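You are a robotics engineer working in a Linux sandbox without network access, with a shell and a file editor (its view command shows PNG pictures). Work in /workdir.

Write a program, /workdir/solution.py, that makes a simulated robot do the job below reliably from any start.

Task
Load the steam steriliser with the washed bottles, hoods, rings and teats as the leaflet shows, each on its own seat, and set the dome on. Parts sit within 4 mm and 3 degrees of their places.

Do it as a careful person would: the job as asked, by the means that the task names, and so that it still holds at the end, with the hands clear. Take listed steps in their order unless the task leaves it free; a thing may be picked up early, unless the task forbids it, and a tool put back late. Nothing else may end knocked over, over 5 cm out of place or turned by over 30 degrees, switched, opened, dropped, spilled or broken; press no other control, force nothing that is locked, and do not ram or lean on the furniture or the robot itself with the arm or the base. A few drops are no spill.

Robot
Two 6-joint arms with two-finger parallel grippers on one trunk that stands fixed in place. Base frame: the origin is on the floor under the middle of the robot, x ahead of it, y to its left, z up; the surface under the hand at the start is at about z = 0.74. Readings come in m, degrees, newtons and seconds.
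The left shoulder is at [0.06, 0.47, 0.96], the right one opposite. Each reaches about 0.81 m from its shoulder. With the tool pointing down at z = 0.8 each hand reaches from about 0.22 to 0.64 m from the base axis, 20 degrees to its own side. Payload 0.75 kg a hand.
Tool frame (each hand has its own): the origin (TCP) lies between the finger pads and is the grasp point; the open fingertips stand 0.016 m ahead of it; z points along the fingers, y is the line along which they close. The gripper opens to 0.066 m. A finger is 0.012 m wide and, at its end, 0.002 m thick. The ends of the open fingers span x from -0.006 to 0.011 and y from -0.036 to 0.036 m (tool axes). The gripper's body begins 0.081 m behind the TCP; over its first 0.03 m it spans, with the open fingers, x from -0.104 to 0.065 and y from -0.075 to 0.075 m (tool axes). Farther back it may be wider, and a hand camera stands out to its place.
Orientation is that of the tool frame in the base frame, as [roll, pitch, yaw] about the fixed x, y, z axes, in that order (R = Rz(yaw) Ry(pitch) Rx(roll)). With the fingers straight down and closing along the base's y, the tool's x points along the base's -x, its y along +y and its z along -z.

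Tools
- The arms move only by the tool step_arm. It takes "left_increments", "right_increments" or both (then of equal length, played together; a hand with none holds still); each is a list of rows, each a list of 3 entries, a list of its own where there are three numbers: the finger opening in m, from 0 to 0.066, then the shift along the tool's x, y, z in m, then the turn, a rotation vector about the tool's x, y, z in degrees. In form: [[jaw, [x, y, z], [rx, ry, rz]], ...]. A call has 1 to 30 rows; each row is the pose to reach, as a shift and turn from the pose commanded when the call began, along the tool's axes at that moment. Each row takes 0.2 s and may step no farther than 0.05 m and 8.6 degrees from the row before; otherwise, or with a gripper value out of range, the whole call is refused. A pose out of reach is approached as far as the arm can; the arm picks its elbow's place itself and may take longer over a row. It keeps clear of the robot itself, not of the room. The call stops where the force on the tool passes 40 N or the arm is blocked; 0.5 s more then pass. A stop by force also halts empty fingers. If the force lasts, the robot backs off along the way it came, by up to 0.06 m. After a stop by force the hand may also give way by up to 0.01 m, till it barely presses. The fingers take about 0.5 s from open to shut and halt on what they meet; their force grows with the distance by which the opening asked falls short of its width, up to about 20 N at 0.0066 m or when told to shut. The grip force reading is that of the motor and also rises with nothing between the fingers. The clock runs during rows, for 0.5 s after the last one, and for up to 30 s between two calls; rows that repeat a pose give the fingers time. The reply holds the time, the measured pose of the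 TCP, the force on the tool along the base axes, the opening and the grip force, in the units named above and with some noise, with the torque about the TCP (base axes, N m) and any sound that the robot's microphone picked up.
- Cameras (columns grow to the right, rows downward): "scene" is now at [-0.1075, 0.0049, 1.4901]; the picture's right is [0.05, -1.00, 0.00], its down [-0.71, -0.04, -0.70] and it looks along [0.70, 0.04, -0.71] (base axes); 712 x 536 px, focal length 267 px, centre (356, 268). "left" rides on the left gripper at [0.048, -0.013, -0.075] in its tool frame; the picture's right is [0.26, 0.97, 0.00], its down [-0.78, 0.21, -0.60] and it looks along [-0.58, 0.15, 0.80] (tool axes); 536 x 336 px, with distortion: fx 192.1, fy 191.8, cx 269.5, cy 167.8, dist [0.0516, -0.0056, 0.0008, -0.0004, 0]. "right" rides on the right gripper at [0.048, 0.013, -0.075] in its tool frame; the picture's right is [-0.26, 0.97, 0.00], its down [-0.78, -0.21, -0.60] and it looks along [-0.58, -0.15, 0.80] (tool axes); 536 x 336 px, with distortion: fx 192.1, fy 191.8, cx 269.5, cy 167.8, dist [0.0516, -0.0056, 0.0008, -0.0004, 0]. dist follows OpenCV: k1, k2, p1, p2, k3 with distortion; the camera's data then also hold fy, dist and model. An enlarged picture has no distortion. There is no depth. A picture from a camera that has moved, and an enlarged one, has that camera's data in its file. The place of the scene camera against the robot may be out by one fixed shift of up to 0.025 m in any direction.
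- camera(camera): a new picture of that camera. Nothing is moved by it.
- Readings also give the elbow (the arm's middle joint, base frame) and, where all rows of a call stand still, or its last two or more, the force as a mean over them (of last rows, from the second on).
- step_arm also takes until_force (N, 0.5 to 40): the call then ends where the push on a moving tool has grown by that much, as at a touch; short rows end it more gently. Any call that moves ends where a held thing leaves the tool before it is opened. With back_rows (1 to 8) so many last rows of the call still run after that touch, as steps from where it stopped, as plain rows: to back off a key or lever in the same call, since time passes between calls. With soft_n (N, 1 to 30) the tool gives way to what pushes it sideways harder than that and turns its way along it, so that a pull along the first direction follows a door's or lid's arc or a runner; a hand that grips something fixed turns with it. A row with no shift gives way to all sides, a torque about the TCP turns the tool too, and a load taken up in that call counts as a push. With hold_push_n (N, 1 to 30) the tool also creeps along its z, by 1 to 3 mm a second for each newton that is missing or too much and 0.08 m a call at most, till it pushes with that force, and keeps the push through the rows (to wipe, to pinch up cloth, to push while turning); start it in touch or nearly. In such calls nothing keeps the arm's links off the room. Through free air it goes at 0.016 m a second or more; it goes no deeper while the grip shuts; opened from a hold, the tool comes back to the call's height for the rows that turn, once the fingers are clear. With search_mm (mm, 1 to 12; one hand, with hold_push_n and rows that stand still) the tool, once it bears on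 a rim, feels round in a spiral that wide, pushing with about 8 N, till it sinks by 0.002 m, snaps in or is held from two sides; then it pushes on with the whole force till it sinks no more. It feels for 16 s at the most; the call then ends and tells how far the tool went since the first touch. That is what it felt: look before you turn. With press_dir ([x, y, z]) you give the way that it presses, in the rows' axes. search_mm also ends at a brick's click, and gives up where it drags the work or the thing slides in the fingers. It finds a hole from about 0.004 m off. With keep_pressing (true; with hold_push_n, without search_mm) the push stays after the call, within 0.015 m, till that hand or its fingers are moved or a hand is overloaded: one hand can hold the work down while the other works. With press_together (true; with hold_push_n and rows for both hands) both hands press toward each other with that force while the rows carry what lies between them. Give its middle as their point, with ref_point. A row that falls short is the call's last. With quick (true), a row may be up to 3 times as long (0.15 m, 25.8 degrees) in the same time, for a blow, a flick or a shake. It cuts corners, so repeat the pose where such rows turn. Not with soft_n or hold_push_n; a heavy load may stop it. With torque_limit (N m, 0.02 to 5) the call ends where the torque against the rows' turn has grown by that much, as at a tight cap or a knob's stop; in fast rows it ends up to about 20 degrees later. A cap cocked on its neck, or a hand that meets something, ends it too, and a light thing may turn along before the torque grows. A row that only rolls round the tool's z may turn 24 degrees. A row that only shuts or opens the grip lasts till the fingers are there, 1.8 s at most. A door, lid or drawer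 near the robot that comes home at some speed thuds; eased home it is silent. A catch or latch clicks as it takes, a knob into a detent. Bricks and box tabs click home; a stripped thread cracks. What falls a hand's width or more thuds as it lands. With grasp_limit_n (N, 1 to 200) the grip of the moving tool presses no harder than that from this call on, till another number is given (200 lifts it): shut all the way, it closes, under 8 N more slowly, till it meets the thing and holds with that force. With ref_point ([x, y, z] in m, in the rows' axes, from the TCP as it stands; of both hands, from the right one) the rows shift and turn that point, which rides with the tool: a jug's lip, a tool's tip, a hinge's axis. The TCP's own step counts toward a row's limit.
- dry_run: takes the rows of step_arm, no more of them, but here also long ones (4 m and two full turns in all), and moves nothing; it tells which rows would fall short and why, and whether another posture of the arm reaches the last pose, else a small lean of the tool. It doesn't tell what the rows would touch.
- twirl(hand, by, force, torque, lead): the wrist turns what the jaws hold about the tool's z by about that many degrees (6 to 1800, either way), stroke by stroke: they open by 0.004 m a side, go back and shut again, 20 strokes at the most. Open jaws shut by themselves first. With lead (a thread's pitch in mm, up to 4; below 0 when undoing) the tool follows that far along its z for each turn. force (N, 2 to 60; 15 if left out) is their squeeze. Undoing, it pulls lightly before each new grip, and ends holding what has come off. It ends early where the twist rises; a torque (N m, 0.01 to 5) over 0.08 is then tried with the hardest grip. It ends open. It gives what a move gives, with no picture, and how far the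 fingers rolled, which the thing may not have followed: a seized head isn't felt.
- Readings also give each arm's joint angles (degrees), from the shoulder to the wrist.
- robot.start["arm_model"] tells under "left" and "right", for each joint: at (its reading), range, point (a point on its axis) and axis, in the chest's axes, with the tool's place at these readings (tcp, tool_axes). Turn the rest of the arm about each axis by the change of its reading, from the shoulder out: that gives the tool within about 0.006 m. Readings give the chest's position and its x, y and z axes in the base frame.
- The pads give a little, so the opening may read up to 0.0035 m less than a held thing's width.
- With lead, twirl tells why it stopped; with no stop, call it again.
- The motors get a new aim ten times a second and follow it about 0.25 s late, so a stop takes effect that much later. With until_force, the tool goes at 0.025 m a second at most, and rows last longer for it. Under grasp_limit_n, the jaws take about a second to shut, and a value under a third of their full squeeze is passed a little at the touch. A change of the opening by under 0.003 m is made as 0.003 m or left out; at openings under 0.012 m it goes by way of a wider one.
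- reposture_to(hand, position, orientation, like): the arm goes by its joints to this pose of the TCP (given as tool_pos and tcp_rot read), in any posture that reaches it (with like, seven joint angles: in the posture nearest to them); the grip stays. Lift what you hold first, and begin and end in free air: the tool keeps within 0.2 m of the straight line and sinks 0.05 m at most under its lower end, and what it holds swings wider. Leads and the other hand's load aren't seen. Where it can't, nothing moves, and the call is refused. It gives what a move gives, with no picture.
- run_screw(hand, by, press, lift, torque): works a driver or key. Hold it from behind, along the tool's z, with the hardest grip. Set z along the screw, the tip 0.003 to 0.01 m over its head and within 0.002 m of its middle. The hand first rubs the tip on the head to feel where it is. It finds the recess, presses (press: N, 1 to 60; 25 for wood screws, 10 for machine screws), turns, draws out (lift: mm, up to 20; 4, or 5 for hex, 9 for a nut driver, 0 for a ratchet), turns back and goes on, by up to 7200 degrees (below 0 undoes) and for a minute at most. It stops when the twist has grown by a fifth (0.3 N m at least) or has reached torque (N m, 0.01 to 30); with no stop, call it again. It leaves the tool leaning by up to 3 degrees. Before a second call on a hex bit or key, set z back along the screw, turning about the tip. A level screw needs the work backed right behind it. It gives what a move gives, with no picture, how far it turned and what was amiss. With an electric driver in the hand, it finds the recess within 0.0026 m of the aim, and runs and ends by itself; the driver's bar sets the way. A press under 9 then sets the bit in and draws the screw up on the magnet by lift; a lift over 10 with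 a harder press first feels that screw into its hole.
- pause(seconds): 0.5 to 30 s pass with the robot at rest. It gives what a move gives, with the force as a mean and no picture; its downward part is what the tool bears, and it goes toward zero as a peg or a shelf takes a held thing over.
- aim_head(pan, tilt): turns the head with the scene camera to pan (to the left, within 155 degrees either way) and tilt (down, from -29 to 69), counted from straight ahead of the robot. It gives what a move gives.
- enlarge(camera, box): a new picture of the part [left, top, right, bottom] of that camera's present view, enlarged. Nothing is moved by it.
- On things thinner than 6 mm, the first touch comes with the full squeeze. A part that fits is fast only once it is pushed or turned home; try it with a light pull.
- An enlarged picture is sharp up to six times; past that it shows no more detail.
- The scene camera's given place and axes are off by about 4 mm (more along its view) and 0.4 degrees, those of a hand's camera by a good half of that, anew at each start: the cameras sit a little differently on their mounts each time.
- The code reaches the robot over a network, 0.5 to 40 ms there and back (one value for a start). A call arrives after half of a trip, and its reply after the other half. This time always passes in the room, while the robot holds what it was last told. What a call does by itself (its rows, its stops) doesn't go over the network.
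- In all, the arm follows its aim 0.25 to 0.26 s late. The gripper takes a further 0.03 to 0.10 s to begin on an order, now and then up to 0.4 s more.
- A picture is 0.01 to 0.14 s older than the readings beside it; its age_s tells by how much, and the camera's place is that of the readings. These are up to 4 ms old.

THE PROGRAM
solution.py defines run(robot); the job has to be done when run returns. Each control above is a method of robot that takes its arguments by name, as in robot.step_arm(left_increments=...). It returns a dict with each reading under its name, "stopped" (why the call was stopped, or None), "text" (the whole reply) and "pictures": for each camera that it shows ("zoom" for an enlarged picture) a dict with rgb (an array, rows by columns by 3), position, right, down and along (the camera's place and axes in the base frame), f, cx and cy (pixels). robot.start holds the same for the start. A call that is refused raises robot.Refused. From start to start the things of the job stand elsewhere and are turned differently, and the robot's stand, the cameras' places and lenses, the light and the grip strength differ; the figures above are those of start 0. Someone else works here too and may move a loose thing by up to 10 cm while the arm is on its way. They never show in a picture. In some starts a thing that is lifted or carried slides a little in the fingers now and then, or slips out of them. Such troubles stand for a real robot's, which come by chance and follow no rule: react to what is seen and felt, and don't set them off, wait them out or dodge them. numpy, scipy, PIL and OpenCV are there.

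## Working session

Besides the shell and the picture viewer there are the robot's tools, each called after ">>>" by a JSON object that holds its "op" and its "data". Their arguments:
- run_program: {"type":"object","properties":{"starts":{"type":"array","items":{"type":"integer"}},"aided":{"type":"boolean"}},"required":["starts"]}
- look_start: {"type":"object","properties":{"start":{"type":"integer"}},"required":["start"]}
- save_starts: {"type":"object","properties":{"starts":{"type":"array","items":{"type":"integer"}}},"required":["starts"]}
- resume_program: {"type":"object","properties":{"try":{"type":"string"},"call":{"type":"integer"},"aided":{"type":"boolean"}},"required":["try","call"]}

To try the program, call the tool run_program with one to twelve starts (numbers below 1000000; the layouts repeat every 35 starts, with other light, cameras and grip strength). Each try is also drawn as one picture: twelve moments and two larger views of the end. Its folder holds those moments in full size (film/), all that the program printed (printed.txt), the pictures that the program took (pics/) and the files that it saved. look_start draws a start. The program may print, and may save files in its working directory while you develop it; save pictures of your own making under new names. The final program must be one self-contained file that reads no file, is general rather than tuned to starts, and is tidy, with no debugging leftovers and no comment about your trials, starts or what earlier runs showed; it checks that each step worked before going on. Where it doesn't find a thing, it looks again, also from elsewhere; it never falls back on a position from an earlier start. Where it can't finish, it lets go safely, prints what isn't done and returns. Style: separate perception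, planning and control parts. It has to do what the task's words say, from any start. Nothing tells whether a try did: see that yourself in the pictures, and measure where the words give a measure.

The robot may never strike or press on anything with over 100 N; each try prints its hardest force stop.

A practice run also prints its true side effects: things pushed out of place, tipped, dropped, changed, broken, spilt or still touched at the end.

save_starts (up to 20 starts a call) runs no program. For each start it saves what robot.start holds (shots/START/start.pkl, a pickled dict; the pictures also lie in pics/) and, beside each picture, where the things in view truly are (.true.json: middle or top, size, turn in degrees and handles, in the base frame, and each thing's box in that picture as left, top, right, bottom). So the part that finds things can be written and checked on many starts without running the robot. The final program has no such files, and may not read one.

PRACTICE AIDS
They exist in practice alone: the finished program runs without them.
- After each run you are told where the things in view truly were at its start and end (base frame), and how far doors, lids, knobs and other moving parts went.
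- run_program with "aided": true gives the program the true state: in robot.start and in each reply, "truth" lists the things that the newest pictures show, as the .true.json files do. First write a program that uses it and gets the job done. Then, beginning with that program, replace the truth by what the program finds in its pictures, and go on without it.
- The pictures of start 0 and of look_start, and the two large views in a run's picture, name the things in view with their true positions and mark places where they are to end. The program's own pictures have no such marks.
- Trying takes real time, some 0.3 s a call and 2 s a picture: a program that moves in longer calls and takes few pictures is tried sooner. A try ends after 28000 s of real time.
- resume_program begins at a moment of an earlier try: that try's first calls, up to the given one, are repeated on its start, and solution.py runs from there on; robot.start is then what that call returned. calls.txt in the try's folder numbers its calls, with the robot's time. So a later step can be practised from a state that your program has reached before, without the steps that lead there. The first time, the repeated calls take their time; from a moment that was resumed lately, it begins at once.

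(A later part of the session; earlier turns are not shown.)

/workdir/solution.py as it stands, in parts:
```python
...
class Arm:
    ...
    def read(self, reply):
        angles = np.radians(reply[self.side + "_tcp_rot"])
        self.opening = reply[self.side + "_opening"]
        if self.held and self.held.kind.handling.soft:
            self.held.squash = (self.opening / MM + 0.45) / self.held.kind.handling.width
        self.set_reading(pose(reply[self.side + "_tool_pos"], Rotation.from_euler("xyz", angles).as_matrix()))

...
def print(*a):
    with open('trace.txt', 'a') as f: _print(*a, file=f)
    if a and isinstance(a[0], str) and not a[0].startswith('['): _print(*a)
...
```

```bash
cd /workdir && cat src/10_geometry.py src/20_outline.py
```

```text
# =====================================================================================
# Geometry
# =====================================================================================

MM = 0.001
UP = np.array([0.0, 0.0, 1.0])


def norm(vector):
    return float(np.linalg.norm(vector))


def wrap(angle, period=360.0):
    return (angle + period / 2) % period - period / 2


def polar(radius, angle, height=0.0):
    return np.array([radius * math.cos(math.radians(angle)), radius * math.sin(math.radians(angle)), height])


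def bearing(vector):
    return math.degrees(math.atan2(vector[1], vector[0]))


def rot(vector):
    """Rotation matrix of a rotation vector."""
    return cv2.Rodrigues(np.radians(np.asarray(vector, float)))[0]


def rot_vector(matrix):
    return np.degrees(Rotation.from_matrix(matrix).as_rotvec())


def pose(position=(0, 0, 0), rotation=None):
    matrix = np.eye(4)
    matrix[:3, 3] = position
    if rotation is not None:
        matrix[:3, :3] = rotation
    return matrix


def upright(position, yaw=0.0):
    return pose(position, rot([0, 0, yaw]))


def inverse(matrix):
    return pose(-matrix[:3, :3].T @ matrix[:3, 3], matrix[:3, :3].T)


def apply(matrix, points):
    return np.asarray(points) @ matrix[:3, :3].T + matrix[:3, 3]


def raised(matrix, height):
    return pose(matrix[:3, 3] + height * UP, matrix[:3, :3])


def at_height(matrix, height):
    return raised(matrix, height - matrix[2, 3])


def twisted(matrix, change):
    """The pose after a shift and a turn about its own origin, both in the outer frame's axes."""
    return pose(matrix[:3, 3] + change[:3], rot(change[3:]) @ matrix[:3, :3])


def difference(a, b):
    """The twist that leads from pose b to pose a."""
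    return np.r_[a[:3, 3] - b[:3, 3], rot_vector(a[:3, :3] @ b[:3, :3].T)]


def between(start, end, share):
    return twisted(start, difference(end, start) * share)


def miss(place, goal):
    """How far a pose is from a goal: sideways and in height (mm), in tilt and in yaw."""
    step = difference(goal, place)
    return np.array([norm(step[:2]) / MM, abs(step[2]) / MM, norm(step[3:5]), abs(step[5])])


def doubt(shift=0.0, height=0.0, tilt=0.0, yaw=0.0):
    """Columns of the twists by which a pose may be off, at one standard deviation (mm, degrees)."""
    spreads = np.array([shift * MM, shift * MM, height * MM, tilt, tilt, yaw])
    return np.diag(spreads)[:, spreads > 0]


def about(point, twists):
    """The same twists, turning about a point that lies so far from the origin."""
    return np.r_[twists[:3] + np.cross(point, np.radians(twists[3:]), axis=0), twists[3:]]


def tilt_of(matrix):
    return math.degrees(math.acos(np.clip(matrix[2, 2], -1, 1)))


class Frame:
    """A pose that may ride on another frame."""

    squash = 1.0        # how far a grip has narrowed it along its y axis

    def __init__(self, local, parent=None):
        self.local, self.parent = local, parent

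    @property
    def place(self):
        return self.local if self.parent is None else self.parent.place @ self.local

    @property
    def position(self):
        return self.place[:3, 3]

    def attach(self, parent):
        self.local = self.place if parent is None else inverse(parent.place) @ self.place
        self.parent = parent


# =====================================================================================
# Shapes: the edges that a thing shows to a camera, and what it hides
# =====================================================================================

# An edge is told by a contrast: weights of log red, green and blue, and the step that counts as sure.
GREEN, PURPLE, LILAC, AMBER, SLATE, WHITE, DARK, BRIGHT, LINE = range(9)
CONTRASTS = np.array([
    [-1.0, 1.0, 0.0, 0.12],
    [0.0, -1.0, 1.0, 0.16],
    [0.0, -1.0, 1.0, 0.08],
    [1.0, 0.0, -1.0, 0.35],
    [-1.0, 0.0, 1.0, 0.30],
    [1.0, -1.0, 0.0, 0.16],
    [-0.33, -0.34, -0.33, 0.35],
    [0.33, 0.34, 0.33, 0.25],
    [0.33, 0.34, 0.33, 0.10],
])
Edges = namedtuple("Edges", "points tangents outward kinds facing")


def revolve(radial, axial, angles):
    return np.stack(np.broadcast_arrays(radial * np.cos(angles), radial * np.sin(angles), axial), -1)


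def spread(length, spacing):
    count = max(1, int(length / spacing + 0.5))
    return (np.arange(count) + 0.5) / count


class Circle:
    """A circular edge round a vertical axis; `outward` is (radial, axial) and points off the colour."""

    def __init__(self, radius, height, kind, outward=(1, 0), centre=(0, 0), spacing=3, face=(0, 1)):
        angles = 2 * np.pi * spread(2 * np.pi * radius, spacing)
        self.points = (revolve(radius, height, angles) + [*centre, 0]) * MM
        self.tangents = revolve(1.0, 0.0, angles + np.pi / 2)
        self.outward = revolve(*outward, angles)
        self.face = revolve(*face, angles)
        self.kinds = np.full(len(angles), kind)

    def edges(self, eye):
        facing = np.sum(self.face * (eye - self.points), 1) > 0
        return Edges(self.points, self.tangents, self.outward, self.kinds, facing)


class Lathe:
    """Outline of a turned shape. The profile (radius, height in mm) runs outward, up and inward."""

    def __init__(self, profile, kind, centre=(0, 0), spacing=3):
        self.profile = np.array(profile, float) * MM
        self.centre = np.array([*centre, 0.0]) * MM
        self.kind = kind
        steps = np.diff(self.profile, axis=0)
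        lengths = np.linalg.norm(steps, axis=1)
        normals = np.c_[steps[:, 1], -steps[:, 0]] / lengths[:, None]
        corners = []
        for i in range(1, len(steps)):
            if steps[i - 1, 0] * steps[i, 1] > steps[i - 1, 1] * steps[i, 0]:
                angles = 2 * np.pi * spread(2 * np.pi * self.profile[i, 0], spacing * MM)
                corners.append([revolve(*self.profile[i], angles), revolve(1.0, 0.0, angles + np.pi / 2),
                                revolve(*normals[i - 1], angles), revolve(*normals[i], angles)])
        self.corners = [np.concatenate(column) for column in zip(*corners)]
        self.walls = np.array([[*(self.profile[i] + share * steps[i]), *normals[i], side]
                               for i in np.flatnonzero(normals[:, 0] > 0.05)
                               for share in spread(lengths[i], spacing * MM) for side in (-1, 1)])

    def edges(self, eye):
        eye = eye - self.centre
        points, tangents, before, after = self.corners
        grazed = (np.sum(before * (eye - points), 1) > 0) != (np.sum(after * (eye - points), 1) > 0)
        radius, height, radial, axial, side = self.walls.T
        cosine = (radial * radius - axial * (eye[2] - height)) / (radial * max(math.hypot(*eye[:2]), 1e-6))
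        angles = math.atan2(eye[1], eye[0]) + side * np.arccos(np.clip(cosine, -1, 1))
        points = np.r_[points, revolve(radius, height, angles)] + self.centre
        return Edges(points, np.r_[tangents, revolve(-axial, radial, angles)],
                     np.r_[before + after, revolve(radial, axial, angles)],
                     np.full(len(points), self.kind), np.r_[grazed, np.abs(cosine) < 0.95])


class Block:
    """Outline of a square shape. The profile is (half width, height) in mm, from the bottom up."""

    def __init__(self, profile, kind, spacing=2):
        self.kind = kind
        profile = np.array([(0, profile[0][1]), *profile, (0, profile[-1][1])], float)
        steps = np.diff(profile, axis=0)
        normals = np.c_[steps[:, 1], -steps[:, 0]] / np.linalg.norm(steps, axis=1, keepdims=True)
        rows = []
        for side in np.arange(4) * np.pi / 2:
            def corner(level, turn):
                return revolve(profile[level, 0] * math.sqrt(2), profile[level, 1], side + turn * np.pi / 4)

            for i in range(1, len(profile) - 1):
                face = revolve(*normals[i], side)
                rows.append([corner(i, -1), corner(i, 1), revolve(*normals[i - 1], side), face])
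                if i < len(profile) - 2:
                    rows.append([corner(i, 1), corner(i + 1, 1), face, revolve(*normals[i], side + np.pi / 2)])
        self.samples = np.array([[(start + share * (end - start)) * MM, (end - start) / norm(end - start), one, other]
                                 for start, end, one, other in rows for share in spread(norm(end - start), spacing)])

    def edges(self, eye):
        points, tangents, one, other = np.moveaxis(self.samples, 1, 0)
        grazed = (np.sum(one * (eye - points), 1) > 0) != (np.sum(other * (eye - points), 1) > 0)
        return Edges(points, tangents, one + other, np.full(len(points), self.kind), grazed)


class Wire:
    """Straight edges, each given as (start, end, outward) in mm."""

    def __init__(self, segments, kind, spacing=1.5):
        self.kind = kind
        self.samples = np.array([[(start + share * (end - start)) * MM, (end - start) / norm(end - start), outward]
                                 for start, end, outward in np.array(segments, float)
                                 for share in spread(norm(end - start), spacing)])

    def edges(self, eye):
        points, tangents, outward = np.moveaxis(self.samples, 1, 0)
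        return Edges(points, tangents, outward, np.full(len(points), self.kind), np.ones(len(points), bool))


def solid(profile, centre=(0, 0), hollow=False):
    """Rows (x, y, z0, z1, r0, r1, hollow) of the cone frusta under a profile."""
    return [[*centre, z0, z1, r0, r1, hollow] for (r0, z0), (r1, z1) in zip(profile, profile[1:]) if z1 > z0]


def hidden_by(frusta, points, eye):
    """Which of the points cannot be seen from the eye for the frusta."""
    x, y, z0, z1, r0, r1, hollow = frusta.T[:, None, :]
    ray = eye - points
    rise = np.where(np.abs(ray[:, 2:]) < 1e-9, 1e-9, ray[:, 2:])
    skin = 1.5 * MM / np.linalg.norm(ray, axis=1, keepdims=True)
    enter, leave = np.sort([(z0 - points[:, 2:]) / rise, (z1 - points[:, 2:]) / rise], axis=0)
    enter, leave = np.maximum(enter, skin), np.minimum(leave, 1.0)
    slope = (r1 - r0) / (z1 - z0)
    radius = r0 + slope * (points[:, 2:] - z0) - 0.4 * MM * (1 - hollow)
    dx, dy = points[:, :1] - x, points[:, 1:2] - y
    a = ray[:, :1] ** 2 + ray[:, 1:2] ** 2 - (slope * rise) ** 2
    b = dx * ray[:, :1] + dy * ray[:, 1:2] - radius * slope * rise
    nearest = np.clip(-b / np.where(a > 1e-12, a, 1e-12), enter, leave)
    depth = np.array([(a * t + 2 * b) * t + dx**2 + dy**2 - radius**2 for t in (enter, nearest, leave)])
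    return ((enter < leave) & (depth.min(0) < 0) & ((hollow == 0) | (depth.max(0) > 0))).any(1)


class Shape:
    """What a thing looks like. Opaque frusta hide all edges, clear ones those of other things."""

    def __init__(self, features, opaque=(), clear=()):
        self.features = features
        self.opaque, self.body = (np.array(rows, float).reshape(-1, 7) * ([MM] * 6 + [1])
                                  for rows in (opaque, [*opaque, *clear]))
        points = np.r_[self.edges(np.array([1.0, 0.0, 1.0])).points, self.body[:, [4, 1, 2]], self.body[:, [5, 1, 3]]]
        self.middle = (points[:, 2].min() + points[:, 2].max()) / 2 * UP
        self.radius = np.linalg.norm(points - self.middle, axis=1).max()

    def edges(self, eye):
        return Edges(*(np.concatenate(column) for column in zip(*(each.edges(eye) for each in self.features))))
```

```bash
cd /workdir && cat src/27_robot.py src/30_fitting.py
```

```text
# =====================================================================================
# The robot: its hand, its joints, and the errors of both
# =====================================================================================

SIDES = ("left", "right")
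WIDE_OPEN = 0.066
PAD = np.array([3.5, 0.0, 12.0]) * MM       # where the fingers touch what they hold, in the tool's frame
DOWN = np.diag([-1.0, 1.0, -1.0])
# The hand as stacks of rectangles (z, x0, x1, y0, y1) in mm; a finger's y counts outward from the opening.
FINGER = [(16, -1.6, 8.6, 0, 2.2), (-30, -17.6, 19, 4.4, 21), (-50, -25, 31, 6, 29), (-81, -20, 24, 6, 29)]
HAND_BODY = [
    [(-81, -18, 20, -75, 75), (-104, -20, 22, -75, 75)],
    [(-81, -18, 20, -42, 42), (-104, -34, 36, -42, 42)],
    [(-104, -32, 32, -32, 32), (-230, -32, 32, -32, 32)],
    [(-96, -108, -30, -23, 23), (-145, -113, -30, -23, 23)],
]
HAND_CAMERA = [(-68, 46, 60, 5, 23), (-80, 42, 66, 4, 25), (-100, 30, 58, 4, 25)]      # mirrored on the left hand


def tool_axes(yaw, tilt):
    """Fingers down, closing level, and pointing by `tilt` toward the bearing `yaw`."""
    return rot([0, 0, yaw]) @ rot([0, -tilt, 0]) @ DOWN


def tool_yaw(place):
    return bearing(place[:3, 1]) - 90


def prisms(stack):
    corners = [[(x, y, z) for x in (x0, x1) for y in (y0, y1)] for z, x0, x1, y0, y1 in stack]
    return [np.array([lower, upper], float) * MM for lower, upper in zip(corners, corners[1:])]


def finger_prisms(opening):
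    return [(prism + [0, opening / 2, 0]) * [1, side, 1] for prism in prisms(FINGER) for side in (-1, 1)]


def hand_prisms(side, opening):
    camera = [prism * [1, -1 if side == "left" else 1, 1] for prism in prisms(HAND_CAMERA)]
    return finger_prisms(opening) + camera + [prism for stack in HAND_BODY for prism in prisms(stack)]


@functools.lru_cache(maxsize=None)
def hand_points(side, opening, spacing=10 * MM):
    """Points over the surface of the hand."""
    points = []
    for prism in hand_prisms(side, opening):
        corners = prism.reshape(2, 2, 2, 3)
        counts = [2 + int(np.abs(np.diff(corners, axis=axis)).max() / spacing) for axis in range(3)]
        shares = np.stack(np.meshgrid(*(np.linspace(0, 1, count) for count in counts)), -1).reshape(-1, 3)
        shares = shares[np.any(shares % 1 == 0, 1)]
        weights = np.stack([1 - shares, shares], -1)
        points.append(np.einsum("ni,nj,nk,ijkc->nc", weights[:, 0], weights[:, 1], weights[:, 2], corners))
    return np.concatenate(points)


def fingertip_shape(opening):
    """The edges of the fingers' ends as the hand's own camera sees them."""
    edges = [((-17.6, 4.35, -30), (-1.6, 0, 15), (-1, 0, 0)), ((-0.6, 0, 16), (7.6, 0, 15.9), (0, 0, 1)),
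             ((8.6, 2.2, 15), (13.8, 12.6, -10), (1, 0.5, 0.3))]
    out = np.array([[0, 1, 0], [0, 1, 0], [0, 0, 0]]) * opening / 2 / MM
    return Shape([Wire([(np.array(edge) + out) * [1, side, 1] for edge in edges for side in (-1, 1)], DARK)])


class Chain:
    """The joints of one arm: turret, shoulder, elbow, forearm roll, wrist pitch and wrist roll."""

    OFFSETS = np.array([[0, 0, 0], [0, 0, 0], [0.0595, 0, 0.3], [0, 0, 0.2], [0, 0, 0.1], [0, 0, 0.1047]])
    HAND, UPPER, FORE = 0.1997, math.hypot(0.0595, 0.3), 0.3
    MASSES = [(1, (0.02, 0, 0.2), 0.8), (2, (0, 0, 0.1), 0.33), (3, (0, 0, 0.06), 0.41), (4, (0, 0, 0.04), 0.12),
              (5, (-0.015, 0, -0.015), 0.55)]
    USUAL_TORQUES = np.array([1.0, 6.0, 3.0, 0.5, 0.5, 0.1])

    def __init__(self, side, start):
        model, used = start["arm_model"][side], [0, 1, 3, 4, 5, 6]
        self.shoulder = np.array(model["point"][1]) + start["chest position"]
        self.limits = np.array(model["range"], float)[used]
        self.sign = math.copysign(1, model["axis"][0][2])
        self.axes = np.array([[0, 0, self.sign], [0, 1, 0], [0, 1, 0], [0, 0, self.sign], [0, 1, 0], [0, 0, self.sign]])

    def links(self, joints):
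        """The poses of the six links and of the tool."""
        links = [pose(self.shoulder)]
        for offset, axis, angle in zip(self.OFFSETS, self.axes, joints):
            links.append(links[-1] @ pose(offset, rot(axis * angle)))
        return np.array(links[1:] + [links[-1] @ pose([0, 0, self.HAND - self.OFFSETS[-1, 2]])])

    def stretch(self, place):
        """Distance from the shoulder to the wrist."""
        return norm(place[:3, 3] - self.HAND * place[:3, 2] - self.shoulder)

    def joints(self, place):
        """Joint angles for a pose of the tool, elbow up; a pose out of reach gives a straight arm."""
        wrist = place[:3, 3] - self.HAND * place[:3, 2] - self.shoulder
        bend = math.acos(np.clip((wrist @ wrist - self.UPPER**2 - self.FORE**2) / (2 * self.UPPER * self.FORE), -1, 1))
        lean = (math.atan2(math.hypot(*wrist[:2]), wrist[2])
                - math.atan2(self.FORE * math.sin(bend), self.UPPER + self.FORE * math.cos(bend)))
        crank = math.atan2(self.OFFSETS[2, 0], self.OFFSETS[2, 2])
        rest = (rot([0, 0, bearing(wrist)]) @ rot([0, math.degrees(lean + bend), 0])).T @ place[:3, :3]
        return np.degrees([self.sign * math.atan2(wrist[1], wrist[0]), lean - crank, bend + crank,
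                           self.sign * math.atan2(rest[1, 2], rest[0, 2]), math.acos(np.clip(rest[2, 2], -1, 1)),
                           self.sign * math.atan2(rest[2, 1], -rest[2, 0])])

    @staticmethod
    def cramped(joints, slack=0.0):
        """Whether the wrist is so straight, or so far bent back, that the forearm would have to whirl."""
        return joints[4] < 13 + slack or abs(joints[3]) > 128 - slack

    def joint_axes(self, links):
        return np.einsum("jab,jb->ja", links[:6, :3, :3], self.axes)

    def loads(self, links):
        """Gravity's torque on each joint, as a share of what is usual for that joint."""
        moments = np.zeros((6, 3))
        for link, centre, mass in self.MASSES:
            moments[:link + 1] += 9.81 * mass * (apply(links[link], centre) - links[:link + 1, :3, 3])
        axes = self.joint_axes(links)
        return (moments[:, 0] * axes[:, 1] - moments[:, 1] * axes[:, 0]) / self.USUAL_TORQUES


class Calibration:
    """Kalman filter for how far the hand truly lies from where the motors read it.

    Its unknowns have unit variance: a small shift and turn of every link, an offset, a sag and a wobble of
    every joint, and a rest that holds only near the posture in which it was seen.
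    """

    BASE, LINK, REST = doubt(15, 15, 0.4, 0.5), doubt(1.5, 1.5, 0.3, 0.3), doubt(1.0, 1.0, 0.2, 0.2)
    OFFSET, SAG, WOBBLE = 2.0, np.array([0, 1.0, 1.0, 1.0, 1.0, 0.3]), 0.7
    REST_FADES_OVER = 40.0

    def __init__(self, chain):
        self.chain = chain
        self.seen_at = np.zeros(6)
        size = self.slopes(self.seen_at).shape[1]
        self.mean, self.covariance, self.lost = np.zeros(size), np.eye(size), True

    def slopes(self, joints):
        """The twist of the tool that each unknown causes."""
        links = self.chain.links(joints)
        frames = np.r_[[pose(self.chain.shoulder)], links]
        levers = np.radians(links[-1, :3, 3] - frames[:, :3, 3])
        spatial = np.zeros((len(frames), 6, 6))
        spatial[:, :3, :3] = spatial[:, 3:, 3:] = frames[:, :3, :3]
        spatial[:, :3, 3:] = np.cross(frames[:, :3, :3], levers[:, :, None], axis=1)
        turns = np.einsum("jab,jb->aj", spatial[1:7, :, 3:], self.chain.axes)
        gains = (self.OFFSET, self.SAG * self.chain.loads(links),
                 self.WOBBLE * np.sin(np.radians(joints)), self.WOBBLE * np.cos(np.radians(joints)))
        return np.hstack([spatial[0] @ self.BASE, *(spatial[1:] @ self.LINK), *(turns * gain for gain in gains), self.REST])

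    def belief(self, joints):
        """Mean and covariance of the unknowns in this posture."""
        keep = np.ones(len(self.mean))
        keep[-6:] = 0.98 * math.exp(-norm(joints - self.seen_at) / self.REST_FADES_OVER)
        return self.mean * keep, self.covariance * np.outer(keep, keep) + np.diag(1 - keep**2)

    def error(self, joints):
        return self.slopes(joints) @ self.belief(joints)[0]

    def doubt(self, joints):
        slopes = self.slopes(joints)
        return np.linalg.cholesky(slopes @ self.belief(joints)[1] @ slopes.T)

    def learn(self, joints, fit):
        """Take in a fit of the tool's pose that was made with doubt(joints) as its unknowns."""
        mean, covariance = self.belief(joints)
        gain = covariance @ np.linalg.solve(self.doubt(joints), self.slopes(joints)).T
        self.mean = mean + gain @ fit.change
        self.covariance = covariance - gain @ (np.eye(6) - fit.covariance) @ gain.T
        self.seen_at, self.lost = joints, False


class Friction:
    """Kalman filters for how far each joint comes to rest from its command, by load and way of travel."""

    FIRST_GUESS = [[0, 0, -0.15, 0], [0, 0.6, -0.2, -0.4], [0, 0, -0.2, -0.2],
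                   [0, 0.3, -0.25, 0], [0, -0.6, -0.25, 0], [0, 0, -0.3, 0]]
    SPREADS = np.array([0.5, 0.5, 0.15, 0.2])
    SCATTER = np.array([0.06, 0.15, 0.2, 0.2, 0.2, 0.2])

    def __init__(self):
        self.mean = np.array(self.FIRST_GUESS, float)
        self.covariance = np.tile(np.diag(self.SPREADS**2), (6, 1, 1))

    @staticmethod
    def features(loads, ways):
        return np.stack([np.ones(6), loads, ways, ways * np.abs(loads)], 1)

    def lag(self, loads, ways):
        return np.sum(self.mean * self.features(loads, ways), 1)

    def learn(self, loads, ways, lag, travel):
        for j, features in enumerate(self.features(loads, ways)):
            drift = self.SCATTER[j] * (0.5 + min(travel / 20, 1.0))
            self.covariance[j] += np.diag([drift, 0.1 * drift, 0.2 * drift, 0]) ** 2
            if ways[j]:
                gain = self.covariance[j] @ features / (features @ self.covariance[j] @ features + self.SCATTER[j] ** 2)
                self.mean[j] += gain * (lag[j] - self.mean[j] @ features)
                self.covariance[j] -= np.outer(gain, features @ self.covariance[j])


# =====================================================================================
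# Perception: fitting shapes to pictures
# =====================================================================================

EDGE_NOISE = 1.0    # pixels; generous, since neighbouring edge points err alike
Fit = namedtuple("Fit", "local change covariance spread found expected")


def camera_pose(data):
    axes = np.array([data["right"], data["down"], data["along"]]).T
    return pose(data["position"], Rotation.from_matrix(axes).as_matrix())


class Picture:
    """A picture with its lens and the frame of the camera that took it."""

    def __init__(self, data, camera):
        self.camera = camera
        self.rgb = cv2.GaussianBlur(np.asarray(data["rgb"], np.float32), (0, 0), 0.7)
        self.size = np.array(self.rgb.shape[1::-1])
        self.focal = np.array([data["f"], data.get("fy", data["f"])], float)
        self.centre = np.array([data["cx"], data["cy"]], float) - 0.5
        self.distortion = np.array(data.get("dist", np.zeros(5)), float)
        self.covered = np.zeros(self.rgb.shape[:2], np.uint8)

    def project(self, points):
        """Pixels of points given in the camera's frame."""
        flat = points[..., :2] / np.maximum(points[..., 2:], 1e-3)
        if self.distortion.any():
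            x, y = np.moveaxis(flat, -1, 0)
            k1, k2, p1, p2, k3 = self.distortion
            r2 = np.minimum(x * x + y * y, 4.0)
            gain = 1 + r2 * (k1 + r2 * (k2 + r2 * k3))
            flat = np.stack([x * gain + 2 * p1 * x * y + p2 * (r2 + 2 * x * x),
                             y * gain + p1 * (r2 + 2 * y * y) + 2 * p2 * x * y], -1)
        return flat * self.focal + self.centre

    def sample(self, pixels):
        """Colours at a two-dimensional array of pixel places."""
        return cv2.remap(self.rgb, pixels.astype(np.float32), None, cv2.INTER_LINEAR, borderMode=cv2.BORDER_REPLICATE)

    def shows(self, pixels, border=3):
        inside = np.all((pixels >= border) & (pixels <= self.size - 1 - border), -1)
        column, row = np.moveaxis(np.clip(pixels, 0, self.size - 1).astype(int), -1, 0)
        return inside & (self.covered[row, column] == 0)

    def cover(self, points):
        """Leave out the part of the picture behind a convex body."""
        points = apply(inverse(self.camera.place), points)
        points = points[points[:, 2] > 5 * MM]
        if len(points) > 2:
            hull = cv2.convexHull(np.clip(self.project(points), -9000, 9000).astype(np.int32))
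            cv2.fillConvexPoly(self.covered, hull, 1)
            cv2.polylines(self.covered, [hull], True, 1, 5)


def in_line(one, other, eye):
    """Whether two things may overlap as seen from the eye."""
    rays = [apply(thing.place, thing.shape.middle) - eye for thing in (one, other)]
    lengths = [norm(ray) for ray in rays]
    widths = [math.asin(1.2 * thing.shape.radius / length) if length > 1.2 * thing.shape.radius else math.pi
              for thing, length in zip((one, other), lengths)]
    return math.acos(np.clip(rays[0] @ rays[1] / lengths[0] / lengths[1], -1, 1)) < sum(widths)


class Outline:
    """The edge points of a thing that a picture should show, with the other things in the way."""

    def __init__(self, picture, thing, others=(), most=None):
        self.picture, self.thing = picture, thing
        place, eye = self.place(), picture.camera.position
        own_eye = np.linalg.inv(place)[:3, 3]
        edges = thing.shape.edges(own_eye)
        index = np.flatnonzero(edges.facing)
        seen = apply(place, edges.points[index])
        index = index[(seen[:, 2] > 10 * MM) & picture.shows(picture.project(seen))]
        index = index[~hidden_by(thing.shape.opaque, edges.points[index], own_eye)]
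        for other in others:
            if len(index) and other is not thing and in_line(thing, other, eye):
                into = inverse(other.place)
                index = index[~hidden_by(other.shape.body, apply(into @ thing.place, edges.points[index]), apply(into, eye))]
        if most and len(index) > most:
            index = index[np.linspace(0, len(index) - 1, most).astype(int)]
        self.points, self.kinds = edges.points[index], edges.kinds[index]
        self.pixels = self.project()
        along, out = (picture.project(apply(place, self.points + 0.1 * MM * way[index])) - self.pixels
                      for way in (edges.tangents, edges.outward))
        normals = along[:, ::-1] * [1, -1] / np.maximum(np.linalg.norm(along, axis=1, keepdims=True), 1e-9)
        self.normals = normals * np.where(np.sum(normals * out, 1, keepdims=True) < 0, -1, 1)

    def __len__(self):
        return len(self.points)

    def place(self):
        return inverse(self.picture.camera.place) @ self.thing.place * [1, self.thing.squash, 1, 1]

    def project(self):
        return self.picture.project(apply(self.place(), self.points))

    def evidence(self, pixels, gap=2.0):
        """How well (-1 to 1) the colours either side of each edge point agree, for rows of shifted outlines."""
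        weights = CONTRASTS[self.kinds]
        inner, outer = (self.picture.sample(pixels + side * gap * self.normals) + 8 for side in (-1, 1))
        step = np.einsum("mnc,nc->mn", np.log(inner / outer), (weights[:, :3] / weights[:, 3:]).astype(np.float32))
        return np.clip(step, -1, 1) * (self.kinds != LINE) * self.picture.shows(pixels)

    def match(self, reach):
        """Look across each edge for the like edge in the picture: its offset in pixels and how sure it is."""
        step = 0.5 if reach <= 6 else 1.0
        gap, half = int(2 / step), int(1 / step)
        offsets = np.arange(-int(reach / step) - gap - 1, int(reach / step) + gap + 2) * step
        sideways = self.normals[:, None, ::-1] * [1, -1]
        track = self.pixels[:, None] + offsets[:, None] * self.normals[:, None]
        colours = sum(self.picture.sample(track + side * sideways) for side in (-1, 0, 1)) / 3
        weights = CONTRASTS[self.kinds]
        level = np.sum(np.log(colours + 8) * weights[:, None, :3], -1) / weights[:, 3:]
        before, here, after = level[:, :-2 * gap], level[:, gap:-gap], level[:, 2 * gap:]
        slope = np.linalg.norm(colours[:, 2 * half:] - colours[:, :-2 * half], axis=2)[:, gap - half:half - gap]
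        line = (self.kinds == LINE)[:, None]
        strength = np.where(line, before + after - 2 * here, slope)
        sure = np.clip(np.where(line, np.minimum(before, after) - here, before - after), 0, 1)
        offsets = offsets[gap + 1:-gap - 1]
        left, mid, right = strength[:, :-2], strength[:, 1:-1], strength[:, 2:]
        sure = sure[:, 1:-1] * ((mid >= left) & (mid > right))
        merit = sure * np.sqrt(np.maximum(mid, 0)) * np.exp(-0.7 * (offsets / reach) ** 2)
        pick = np.arange(len(merit)), merit.argmax(1)
        bend = np.maximum(2 * mid[pick] - left[pick] - right[pick], 1e-6)
        return offsets[pick[1]] + step * np.clip((right[pick] - left[pick]) / (2 * bend), -0.5, 0.5), sure[pick]


def rough_change(outlines, slopes, start):
    """Search a grid along the unknowns that move the outlines most; also tells the grid's step in pixels."""
    stacked = np.concatenate(slopes)
    _, sizes, ways = np.linalg.svd(stacked.reshape(-1, stacked.shape[2]) / math.sqrt(len(stacked)), full_matrices=False)
    count = min(3, int(np.sum(sizes > 1.5)))
    if count == 0:
        return start, 0.0
    step = max(2.0, (np.prod(5 * sizes[:count]) / 4000) ** (1 / count))
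    axes = [np.arange(-int(2.5 * size / step + 0.5), int(2.5 * size / step + 0.5) + 1) * step / size for size in sizes[:count]]
    shifts = (np.stack(np.meshgrid(*axes), -1).reshape(-1, count) - ways[:count] @ start) @ ways[:count]
    score = sum(outline.evidence(outline.pixels + np.einsum("nak,mk->mna", slope, shifts), max(2.0, 0.7 * step)).sum(1)
                for outline, slope in zip(outlines, slopes))
    return start + shifts[np.argmax(score / len(stacked) - 0.01 * np.sum((start + shifts) ** 2, 1))], step


def robust_update(across, offsets, sure, change, scale):
    """The step of the unknowns that best explains the edges' offsets, heeding outliers little; with its information."""
    update = np.zeros(len(change))
    for width in (2 * scale, 1.5 * scale, scale, scale):
        weight = sure**2 / (1 + ((offsets - across @ update) / width) ** 2) ** 2 / max(EDGE_NOISE, scale) ** 2
        information = across.T @ (weight[:, None] * across) + np.eye(len(change))
        update = np.linalg.solve(information, across.T @ (weight * offsets) - change)
    return update, information


def locate(frame, unknowns, pictures, shown, others, start=None):
    """Fit a frame (a thing, or what carries the camera) so that the things `shown` match the pictures.

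    `unknowns` are the twists by which the frame may be off; a seventh row is its squash. The frame itself is left
    as it was. The fit tells, for each thing shown, how many edge points were expected and how many were found.
    """
    home, squash, size = frame.local, frame.squash, unknowns.shape[1]

    def linearise(change, most=None):
        outlines, moves = None, []
        for twist in (change + 1e-3 * np.eye(size + 1, size, -1)) @ unknowns.T:
            frame.local, frame.squash = twisted(home, twist[:6]), squash + twist[6:].sum()
            if outlines is None:
                outlines = list(filter(len, (Outline(picture, thing, others, most) for picture in pictures for thing in shown)))
            else:
                moves.append([(outline.project() - outline.pixels) / 1e-3 for outline in outlines])
        frame.local, frame.squash = home, squash
        return outlines, [np.stack(move, -1) for move in zip(*moves)]

    found, expected = Counter(), Counter()
    nothing = Fit(home, np.zeros(size), np.eye(size), np.linalg.norm(unknowns, axis=1), found, expected)
    change = nothing.change if start is None else start
    outlines, slopes = linearise(change, max(20, 200 // max(len(shown), 1)))
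    if not outlines:
        return nothing
    change, step = rough_change(outlines, slopes, change)
    for reach in [reach for reach in (18, 12, 8) if reach < 3 * step] + [5, 3, 2]:
        for _ in range(3):
            outlines, slopes = linearise(change)
            if not outlines:
                return nothing
            offsets, sure = np.concatenate([outline.match(reach) for outline in outlines], axis=1)
            across = np.concatenate([np.einsum("nak,na->nk", slope, o.normals) for o, slope in zip(outlines, slopes)])
            update, information = robust_update(across, offsets, sure, change, max(0.5, reach / 4))
            change = change + update
            if np.sqrt(np.mean((across @ update) ** 2)) < reach / 6:
                break
    hits = (sure > 0.4) & (np.abs(offsets - across @ update) < 1.2)
    for outline, hit in zip(outlines, np.split(hits, np.cumsum([len(outline) for outline in outlines]))):
        found[outline.thing] += int(hit[outline.kinds != LILAC].sum())
        expected[outline.thing] += int(np.sum(outline.kinds != LILAC))
    covariance = np.linalg.inv(information)
    return Fit(twisted(home, unknowns[:6] @ change), change, covariance, np.sqrt(np.diag(unknowns @ covariance @ unknowns.T)),
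               found, expected)


def support(fit):
    """The share of the expected edge points that a fit found."""
    return sum(fit.found.values()) / max(sum(fit.expected.values()), 12)


def scan(picture, kind, region, height, rotation=None, coarseness=1, tile=20):
    """Places in a region (x0, y0, x1, y1) where the picture looks like a thing of this kind, best first."""
    xs, ys = (np.arange(region[axis], region[axis + 2], 3 * MM * coarseness) for axis in (0, 1))
    score = np.zeros((len(xs), len(ys)), np.float32)
    into = inverse(picture.camera.place)
    for i, j in itertools.product(range(0, len(xs), tile), range(0, len(ys), tile)):
        spots = np.stack(np.meshgrid(xs[i:i + tile], ys[j:j + tile], [height], indexing="ij"), -1).reshape(-1, 3)
        probe = Thing(kind, pose(spots.mean(0), rotation), shape=kind.mark)
        outline = Outline(picture, probe, most=48)
        if len(outline) >= 12:
            points = apply(outline.place(), outline.points) + ((spots - probe.position) @ into[:3, :3].T)[:, None]
            block = score[i:i + tile, j:j + tile]
            evidence = outline.evidence(picture.project(points), 2.5 * coarseness)
            block[:] = evidence.sum(1).reshape(block.shape) / max(len(outline), 30)
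    peaks = np.argwhere((score >= cv2.dilate(score, np.ones((7, 7)))) & (score > 0.2))
    return sorted(((float(score[i, j]), pose([xs[i], ys[j], height], rotation)) for i, j in peaks), key=lambda peak: -peak[0])
```

```bash
cd /workdir && cat src/40_seeing.py; cat dev/build.py
```

```text
# =====================================================================================
# Perception: what the cameras tell about the room and the hands
# =====================================================================================

WORKSPACE = (0.15, -0.52, 0.80, 0.72)       # x0, y0, x1, y1 of the table top that is searched
ENLARGEMENT = 4
GAZES = [(0, 50), (15, 42), (-15, 42)]      # pans and tilts of the head that are tried if the steriliser is not seen


def turns_of(kind):
    """The turns from which fits must start to find a thing that is turned anyhow."""
    return range(-kind.period // 2, max(kind.period // 2, 1), 15)


def standing_doubt(thing, shift):
    """How a thing at rest may be off."""
    askew = tilt_of(thing.place) > 2
    return doubt(shift, 2 if askew else 0.8, 3 * askew, 0.7 * shift if thing.kind.period else 0)


def grip_doubt(thing, slide):
    """How a held thing may be off, in the tool's axes: it slides and turns most readily between the pads."""
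    sideways, twist = (0.7 + 0.1 * slide) * MM, 0.8 + 0.4 * slide
    twists = about(PAD - thing.local[:3, 3], np.diag([slide * MM, sideways, slide * MM, twist, 1.5 * slide, twist]))
    return block_diag(twists, 0.03) if thing.kind.handling.soft else twists


class Eyes:
    """Keeps the room, and the hands' calibrations, in step with the pictures."""

    def __init__(self, robot, arms, room):
        self.robot, self.arms, self.room = robot, arms, room
        self.overview = robot.start["pictures"]["scene"]
        self.scene_camera = Frame(camera_pose(self.overview))
        self.levelled = False
        self.gazes, self.dice = itertools.cycle(GAZES), np.random.default_rng(0)
        self.strays, self.rechecked = set(), set()

    def turn_head(self):
        correction = self.scene_camera.local @ inverse(camera_pose(self.overview))
        pan, tilt = next(self.gazes)
        self.robot.aim_head(pan=pan, tilt=tilt)
        self.overview = self.robot.camera(camera="scene")["pictures"]["scene"]
        self.scene_camera.local = correction @ camera_pose(self.overview)

    def scene_picture(self, points):
        """Enlarged scene pictures round the points, joined into one, with the arms left out."""
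        whole = Picture(self.overview, self.scene_camera)
        pixels = np.clip(whole.project(apply(inverse(self.scene_camera.place), points)), 0, whole.size)
        tile = whole.size // ENLARGEMENT
        counts = np.clip(np.ceil(np.ptp(pixels, axis=0) / tile), 1, ENLARGEMENT).astype(int)
        corner = np.clip((pixels.min(0) + pixels.max(0) - counts * tile) / 2, 0, whole.size - counts * tile).astype(int)
        tiles = [[self.robot.enlarge(camera="scene", box=[int(edge) for edge in (*start, *(start + tile))])["pictures"]["zoom"]
                  for start in (corner + tile * [column, row] for column in range(counts[0]))] for row in range(counts[1])]
        joined = np.vstack([np.hstack([data["rgb"] for data in row]) for row in tiles])
        picture = Picture({**tiles[0][0], "rgb": joined}, self.scene_camera)
        ball = 45 * MM * np.r_[np.eye(3), -np.eye(3)]
        for arm in self.arms:
            for prism in hand_prisms(arm.side, arm.opening):
                picture.cover(apply(arm.tool.place, prism.reshape(-1, 3)))
            joints = arm.chain.links(arm.joints)[[1, 2, 4], :3, 3]
            for one, other in zip(joints, joints[1:]):
                picture.cover(np.r_[one + ball, other + ball])
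        return picture

    def close_up(self, thing):
        return self.scene_picture([apply(thing.place, thing.shape.middle)])

    def hand_picture(self, arm):
        data = self.robot.camera(camera=arm.side)["pictures"][arm.side]
        picture = Picture(data, arm.camera)
        if not arm.mount_known and arm.held is None:
            fingers = Thing(None, np.eye(4), arm.tool, fingertip_shape(arm.opening))
            unknowns = np.kron(np.eye(2), arm.camera.local[:3, :3]) @ doubt(1.3, 2.6, 0.15, 0.15)
            fit = locate(arm.camera, unknowns, [picture], [fingers], [])
            if support(fit) > 0.7:
                arm.camera.local, arm.mount_known = fit.local, True
        for prism in finger_prisms(arm.opening):
            picture.cover(apply(arm.tool.place, prism.reshape(-1, 3)))
        return picture

    def orient(self, arm, picture, landmarks):
        """Find where the hand truly is from things whose places are known; tells whether that worked."""
        unknowns = arm.calibration.doubt(arm.joints)
        starts = [None, *self.dice.normal(size=(12 if arm.calibration.lost else 0, 6))]
        fit = max((locate(arm.tool, unknowns, [picture], landmarks, self.room, start) for start in starts),
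                  key=lambda fit: support(fit) - 0.005 * norm(fit.change) ** 2)
        trusted = support(fit) > 0.45 and sum(fit.found.values()) >= 25 and norm(fit.change) < 7
        if trusted:
            arm.calibration.learn(arm.joints, fit)
            arm.set_reading(arm.reading)
        return trusted

    def note_strays(self, arm, picture):
        """Note the loose things near a hand that its picture should show and does not; each counts once."""
        for thing in filter(self.room.is_loose, set(self.room) - self.rechecked - {arm.held}):
            if norm(thing.position - arm.tool.position) < 0.25:
                outline = Outline(picture, thing, self.room)
                if len(outline) >= 20 and np.mean(outline.match(4)[1] > 0.4) < 0.2:
                    self.strays.add(thing)

    def look(self, arm, unsure=None):
        """Take a hand picture and orient the hand by all that stands still, but for one thing."""
        picture = self.hand_picture(arm)
        if self.orient(arm, picture, [thing for thing in self.room if thing not in (unsure, arm.held)]):
            self.note_strays(arm, picture)
        return picture

    def fit(self, thing, unknowns, *pictures):
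        """Fit a thing, as one body with what is seen to ride on it."""
        riders = [rider for rider in self.room.riders(thing) if rider.kind.count > 1 and not self.room.is_covered(rider)]
        return locate(thing, unknowns, pictures, [thing, *riders], self.room)

    def refit(self, thing, picture, unknowns):
        """Correct a thing's place from a picture; tells whether it was seen."""
        fit = self.fit(thing, unknowns, picture)
        seen = support(fit) > 0.4 and norm(fit.change) < 5
        if seen:
            thing.local = fit.local
        return seen

    def see_in_hand(self, arm, picture):
        """Correct the place of a held thing: near where it was gripped, unless the picture clearly shows that it slid."""
        thing = arm.held
        thing.local = arm.grip
        firm, slid = (self.fit(thing, grip_doubt(thing, slide), picture) for slide in (0.7, 6))
        fit = slid if support(slid) > support(firm) + 0.15 or norm(firm.change) > 3.5 else firm
        seen = support(fit) > 0.4
        if seen:
            thing.local = fit.local
        if thing.kind is DOME:      # its rim hangs too far below the hand's own camera
            seen = self.refit(thing, self.close_up(thing), about(PAD - thing.local[:3, 3], doubt(0.3, 0.3, 2, 2)))
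        if fit is slid or thing.kind is DOME:
            arm.grip = thing.local
        return seen

    def see_at_rest(self, thing, *pictures):
        """The fit of a thing that rests on something: level, unless the pictures clearly show it askew."""
        yaw = 2 if thing.kind.period else 0
        wide = doubt(4, 4, 6, yaw) if thing.kind.handling else doubt(4, yaw=yaw)
        level, askew = (self.fit(thing, unknowns, *pictures) for unknowns in (doubt(1.5, 0.7, 0.5, yaw), wide))
        leaning = miss(askew.local, thing.local)[2] > 4 * askew.spread[3:5].max()
        return askew if support(askew) > support(level) + (0.05 if leaning else 0.17) else level

    def confirm(self, thing, picture):
        """Follow a shift of a thing; False where the picture has a free view of its place and does not show it."""
        fit = self.see_at_rest(thing, picture)
        if support(fit) > 0.6 and fit.expected[thing] >= 30:
            thing.local = fit.local
            self.room.settle(thing)
        return fit.expected[thing] < 20 or support(fit) > (0.25 if self.room.is_seated(thing) else 0.45)

    def missing(self, kind):
        return kind.count - len(self.room.of_kind(kind))

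    def try_places(self, thing, picture, places, unknowns):
        """Move a thing to that one of the places where it fits the picture best; tells how well it fits."""
        fits = []
        for thing.local in places:
            fits.append(locate(thing, unknowns, [picture], self.room.stack(thing), self.room))
        best = max(fits, key=support)
        thing.local = best.local
        return support(best)

    def catch_up(self, carrier, picture):
        """If a carrier has gone, move it, with all that rides on it, to where the picture shows it best."""
        home = carrier.local
        if self.try_places(carrier, picture, [home], doubt(1.5, yaw=2)) < 0.65:
            spots = [home, *(place for _, place in scan(picture, carrier.kind, WORKSPACE, TABLE)[:4])]
            places = [upright(spot[:3, 3], bearing(home[:3, 0]) + turn) for spot in spots for turn in turns_of(carrier.kind)]
            self.try_places(carrier, picture, [home, *places], doubt(3, yaw=5))

    def take_in(self, kind, picture, places, unknowns, least=0.55):
        """Add a thing if it fits the picture well at one of the places."""
        thing = Thing(kind, None)
        if self.try_places(thing, picture, places, unknowns) > least:
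            self.room.append(thing)
            self.room.settle(thing)

    def find(self, kind, picture):
        """Add the missing things of a kind that the picture shows upright, on free ground or on their seats."""
        unknowns = doubt(3, 0 if self.levelled else 12, 0, 5 if kind.period else 0)
        peaks = scan(picture, kind, WORKSPACE, TABLE + 2 * MM) if self.missing(kind) else []
        for _, place in peaks[:4 * self.missing(kind) + 8]:
            spot = self.room.ground(place[:3, 3])
            if self.missing(kind) and not self.room.is_taken(spot, kind.radius):
                self.take_in(kind, picture, [upright(spot, yaw) for yaw in turns_of(kind)], unknowns)
        for seat, _ in self.room.free_seats(kind):
            if self.missing(kind):
                self.take_in(kind, picture, [seat], unknowns / 2)

    def find_tray(self, picture):
        peaks = [peak for yaw in range(-40, 41, 8) for peak in scan(picture, TRAY, WORKSPACE, TABLE, rot([0, 0, yaw]), 4)]
        if peaks:
            self.take_in(TRAY, picture, [max(peaks, key=lambda peak: peak[0])[1]], doubt(8, yaw=4), 0.35)

    def level_scene_camera(self, steriliser, picture):
        """Move the scene camera's frame so that the steriliser stands upright on the table."""
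        self.refit(steriliser, picture, doubt(12, 12, 0.5, 2))
        standing = upright([*steriliser.position[:2], TABLE], bearing(steriliser.place[:3, 0]))
        self.scene_camera.local = standing @ inverse(steriliser.place) @ self.scene_camera.local
        steriliser.local, self.levelled = standing, True

    def survey(self):
        """Look over the whole table: forget the things that have gone, and find those that are missing."""
        x0, y0, x1, y1 = WORKSPACE
        picture = self.scene_picture([(x, y, z) for x in (x0, x1) for y in (y0, y1) for z in (TABLE, TABLE + 0.1)])
        self.strays, self.rechecked = set(), self.rechecked | self.strays
        for steriliser in self.room.of_kind(STERILISER):
            self.catch_up(steriliser, picture)
        held = [arm.held for arm in self.arms]
        for thing in [thing for thing in self.room if thing not in held]:
            if not (self.room.is_covered(thing) or self.confirm(thing, picture)):
                self.room.remove(thing)
        self.find(STERILISER, picture)
        if self.missing(STERILISER):
            self.turn_head()
            raise Setback("the steriliser is not to be seen")
        if not self.levelled:
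            self.level_scene_camera(self.room[0], picture)
        if self.missing(TRAY):
            self.find_tray(picture)
        for kind in (DOME, RACK, RING, TEAT, BOTTLE, HOOD):
            self.find(kind, picture)
import glob,sys
parts=[open(f).read() for f in sorted(glob.glob('/workdir/src/*.py'))]
text=''.join(p.rstrip('\n')+'\n\n\n' for p in parts).rstrip('\n')+'\n'
for f in sys.argv[1:]: text+='\n\n'+open(f).read()
open('/workdir/solution.py','w').write(text)
print(len(text.splitlines()),'lines')
```

```bash
cd /workdir && python3 dev/build.py && python3 - <<'E'
import ast,re,collections
t=open('solution.py').read()
tree=ast.parse(t)
defs=set()
for n in ast.walk(tree):
    if isinstance(n,(ast.FunctionDef,ast.ClassDef)): defs.add(n.name)
    if isinstance(n,ast.Name) and isinstance(n.ctx,ast.Store): defs.add(n.id)
    if isinstance(n,ast.Attribute) and isinstance(n.ctx,ast.Store): defs.add(n.attr)
    if isinstance(n,ast.arg): defs.add(n.arg)
    if isinstance(n,(ast.Import,ast.ImportFrom)):
        for a in n.names: defs.add(a.asname or a.name)
used=collections.Counter()
for n in ast.walk(tree):
    if isinstance(n,ast.Name) and isinstance(n.ctx,ast.Load): used[n.id]+=1
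    if isinstance(n,ast.Attribute) and isinstance(n.ctx,ast.Load): used[n.attr]+=1
print('unused',sorted(d for d in defs if not used[d]))
print('max line',max(map(len,t.splitlines())))
print(re.findall(r'.*(?:open\(|truth|pickle|print\(|TODO|trial|debug).*',t))
E
mkdir -p old/final && cp solution.py old/final/solution_a.py && cp -r src old/final/src_a; df -h /workdir | tail -1
```

```text
1722 lines
unused ['_', '__len__']
max line 128
['                    print("The steriliser is loaded and its dome is on.")', '                print(f"Setback: {setback}.")', '        print("Not done:", ", ".join(f"{count} x {kind.name}" for kind, count in self.room.undone()))']
/dev/vda        252G  8.1G   74G  10% /
```

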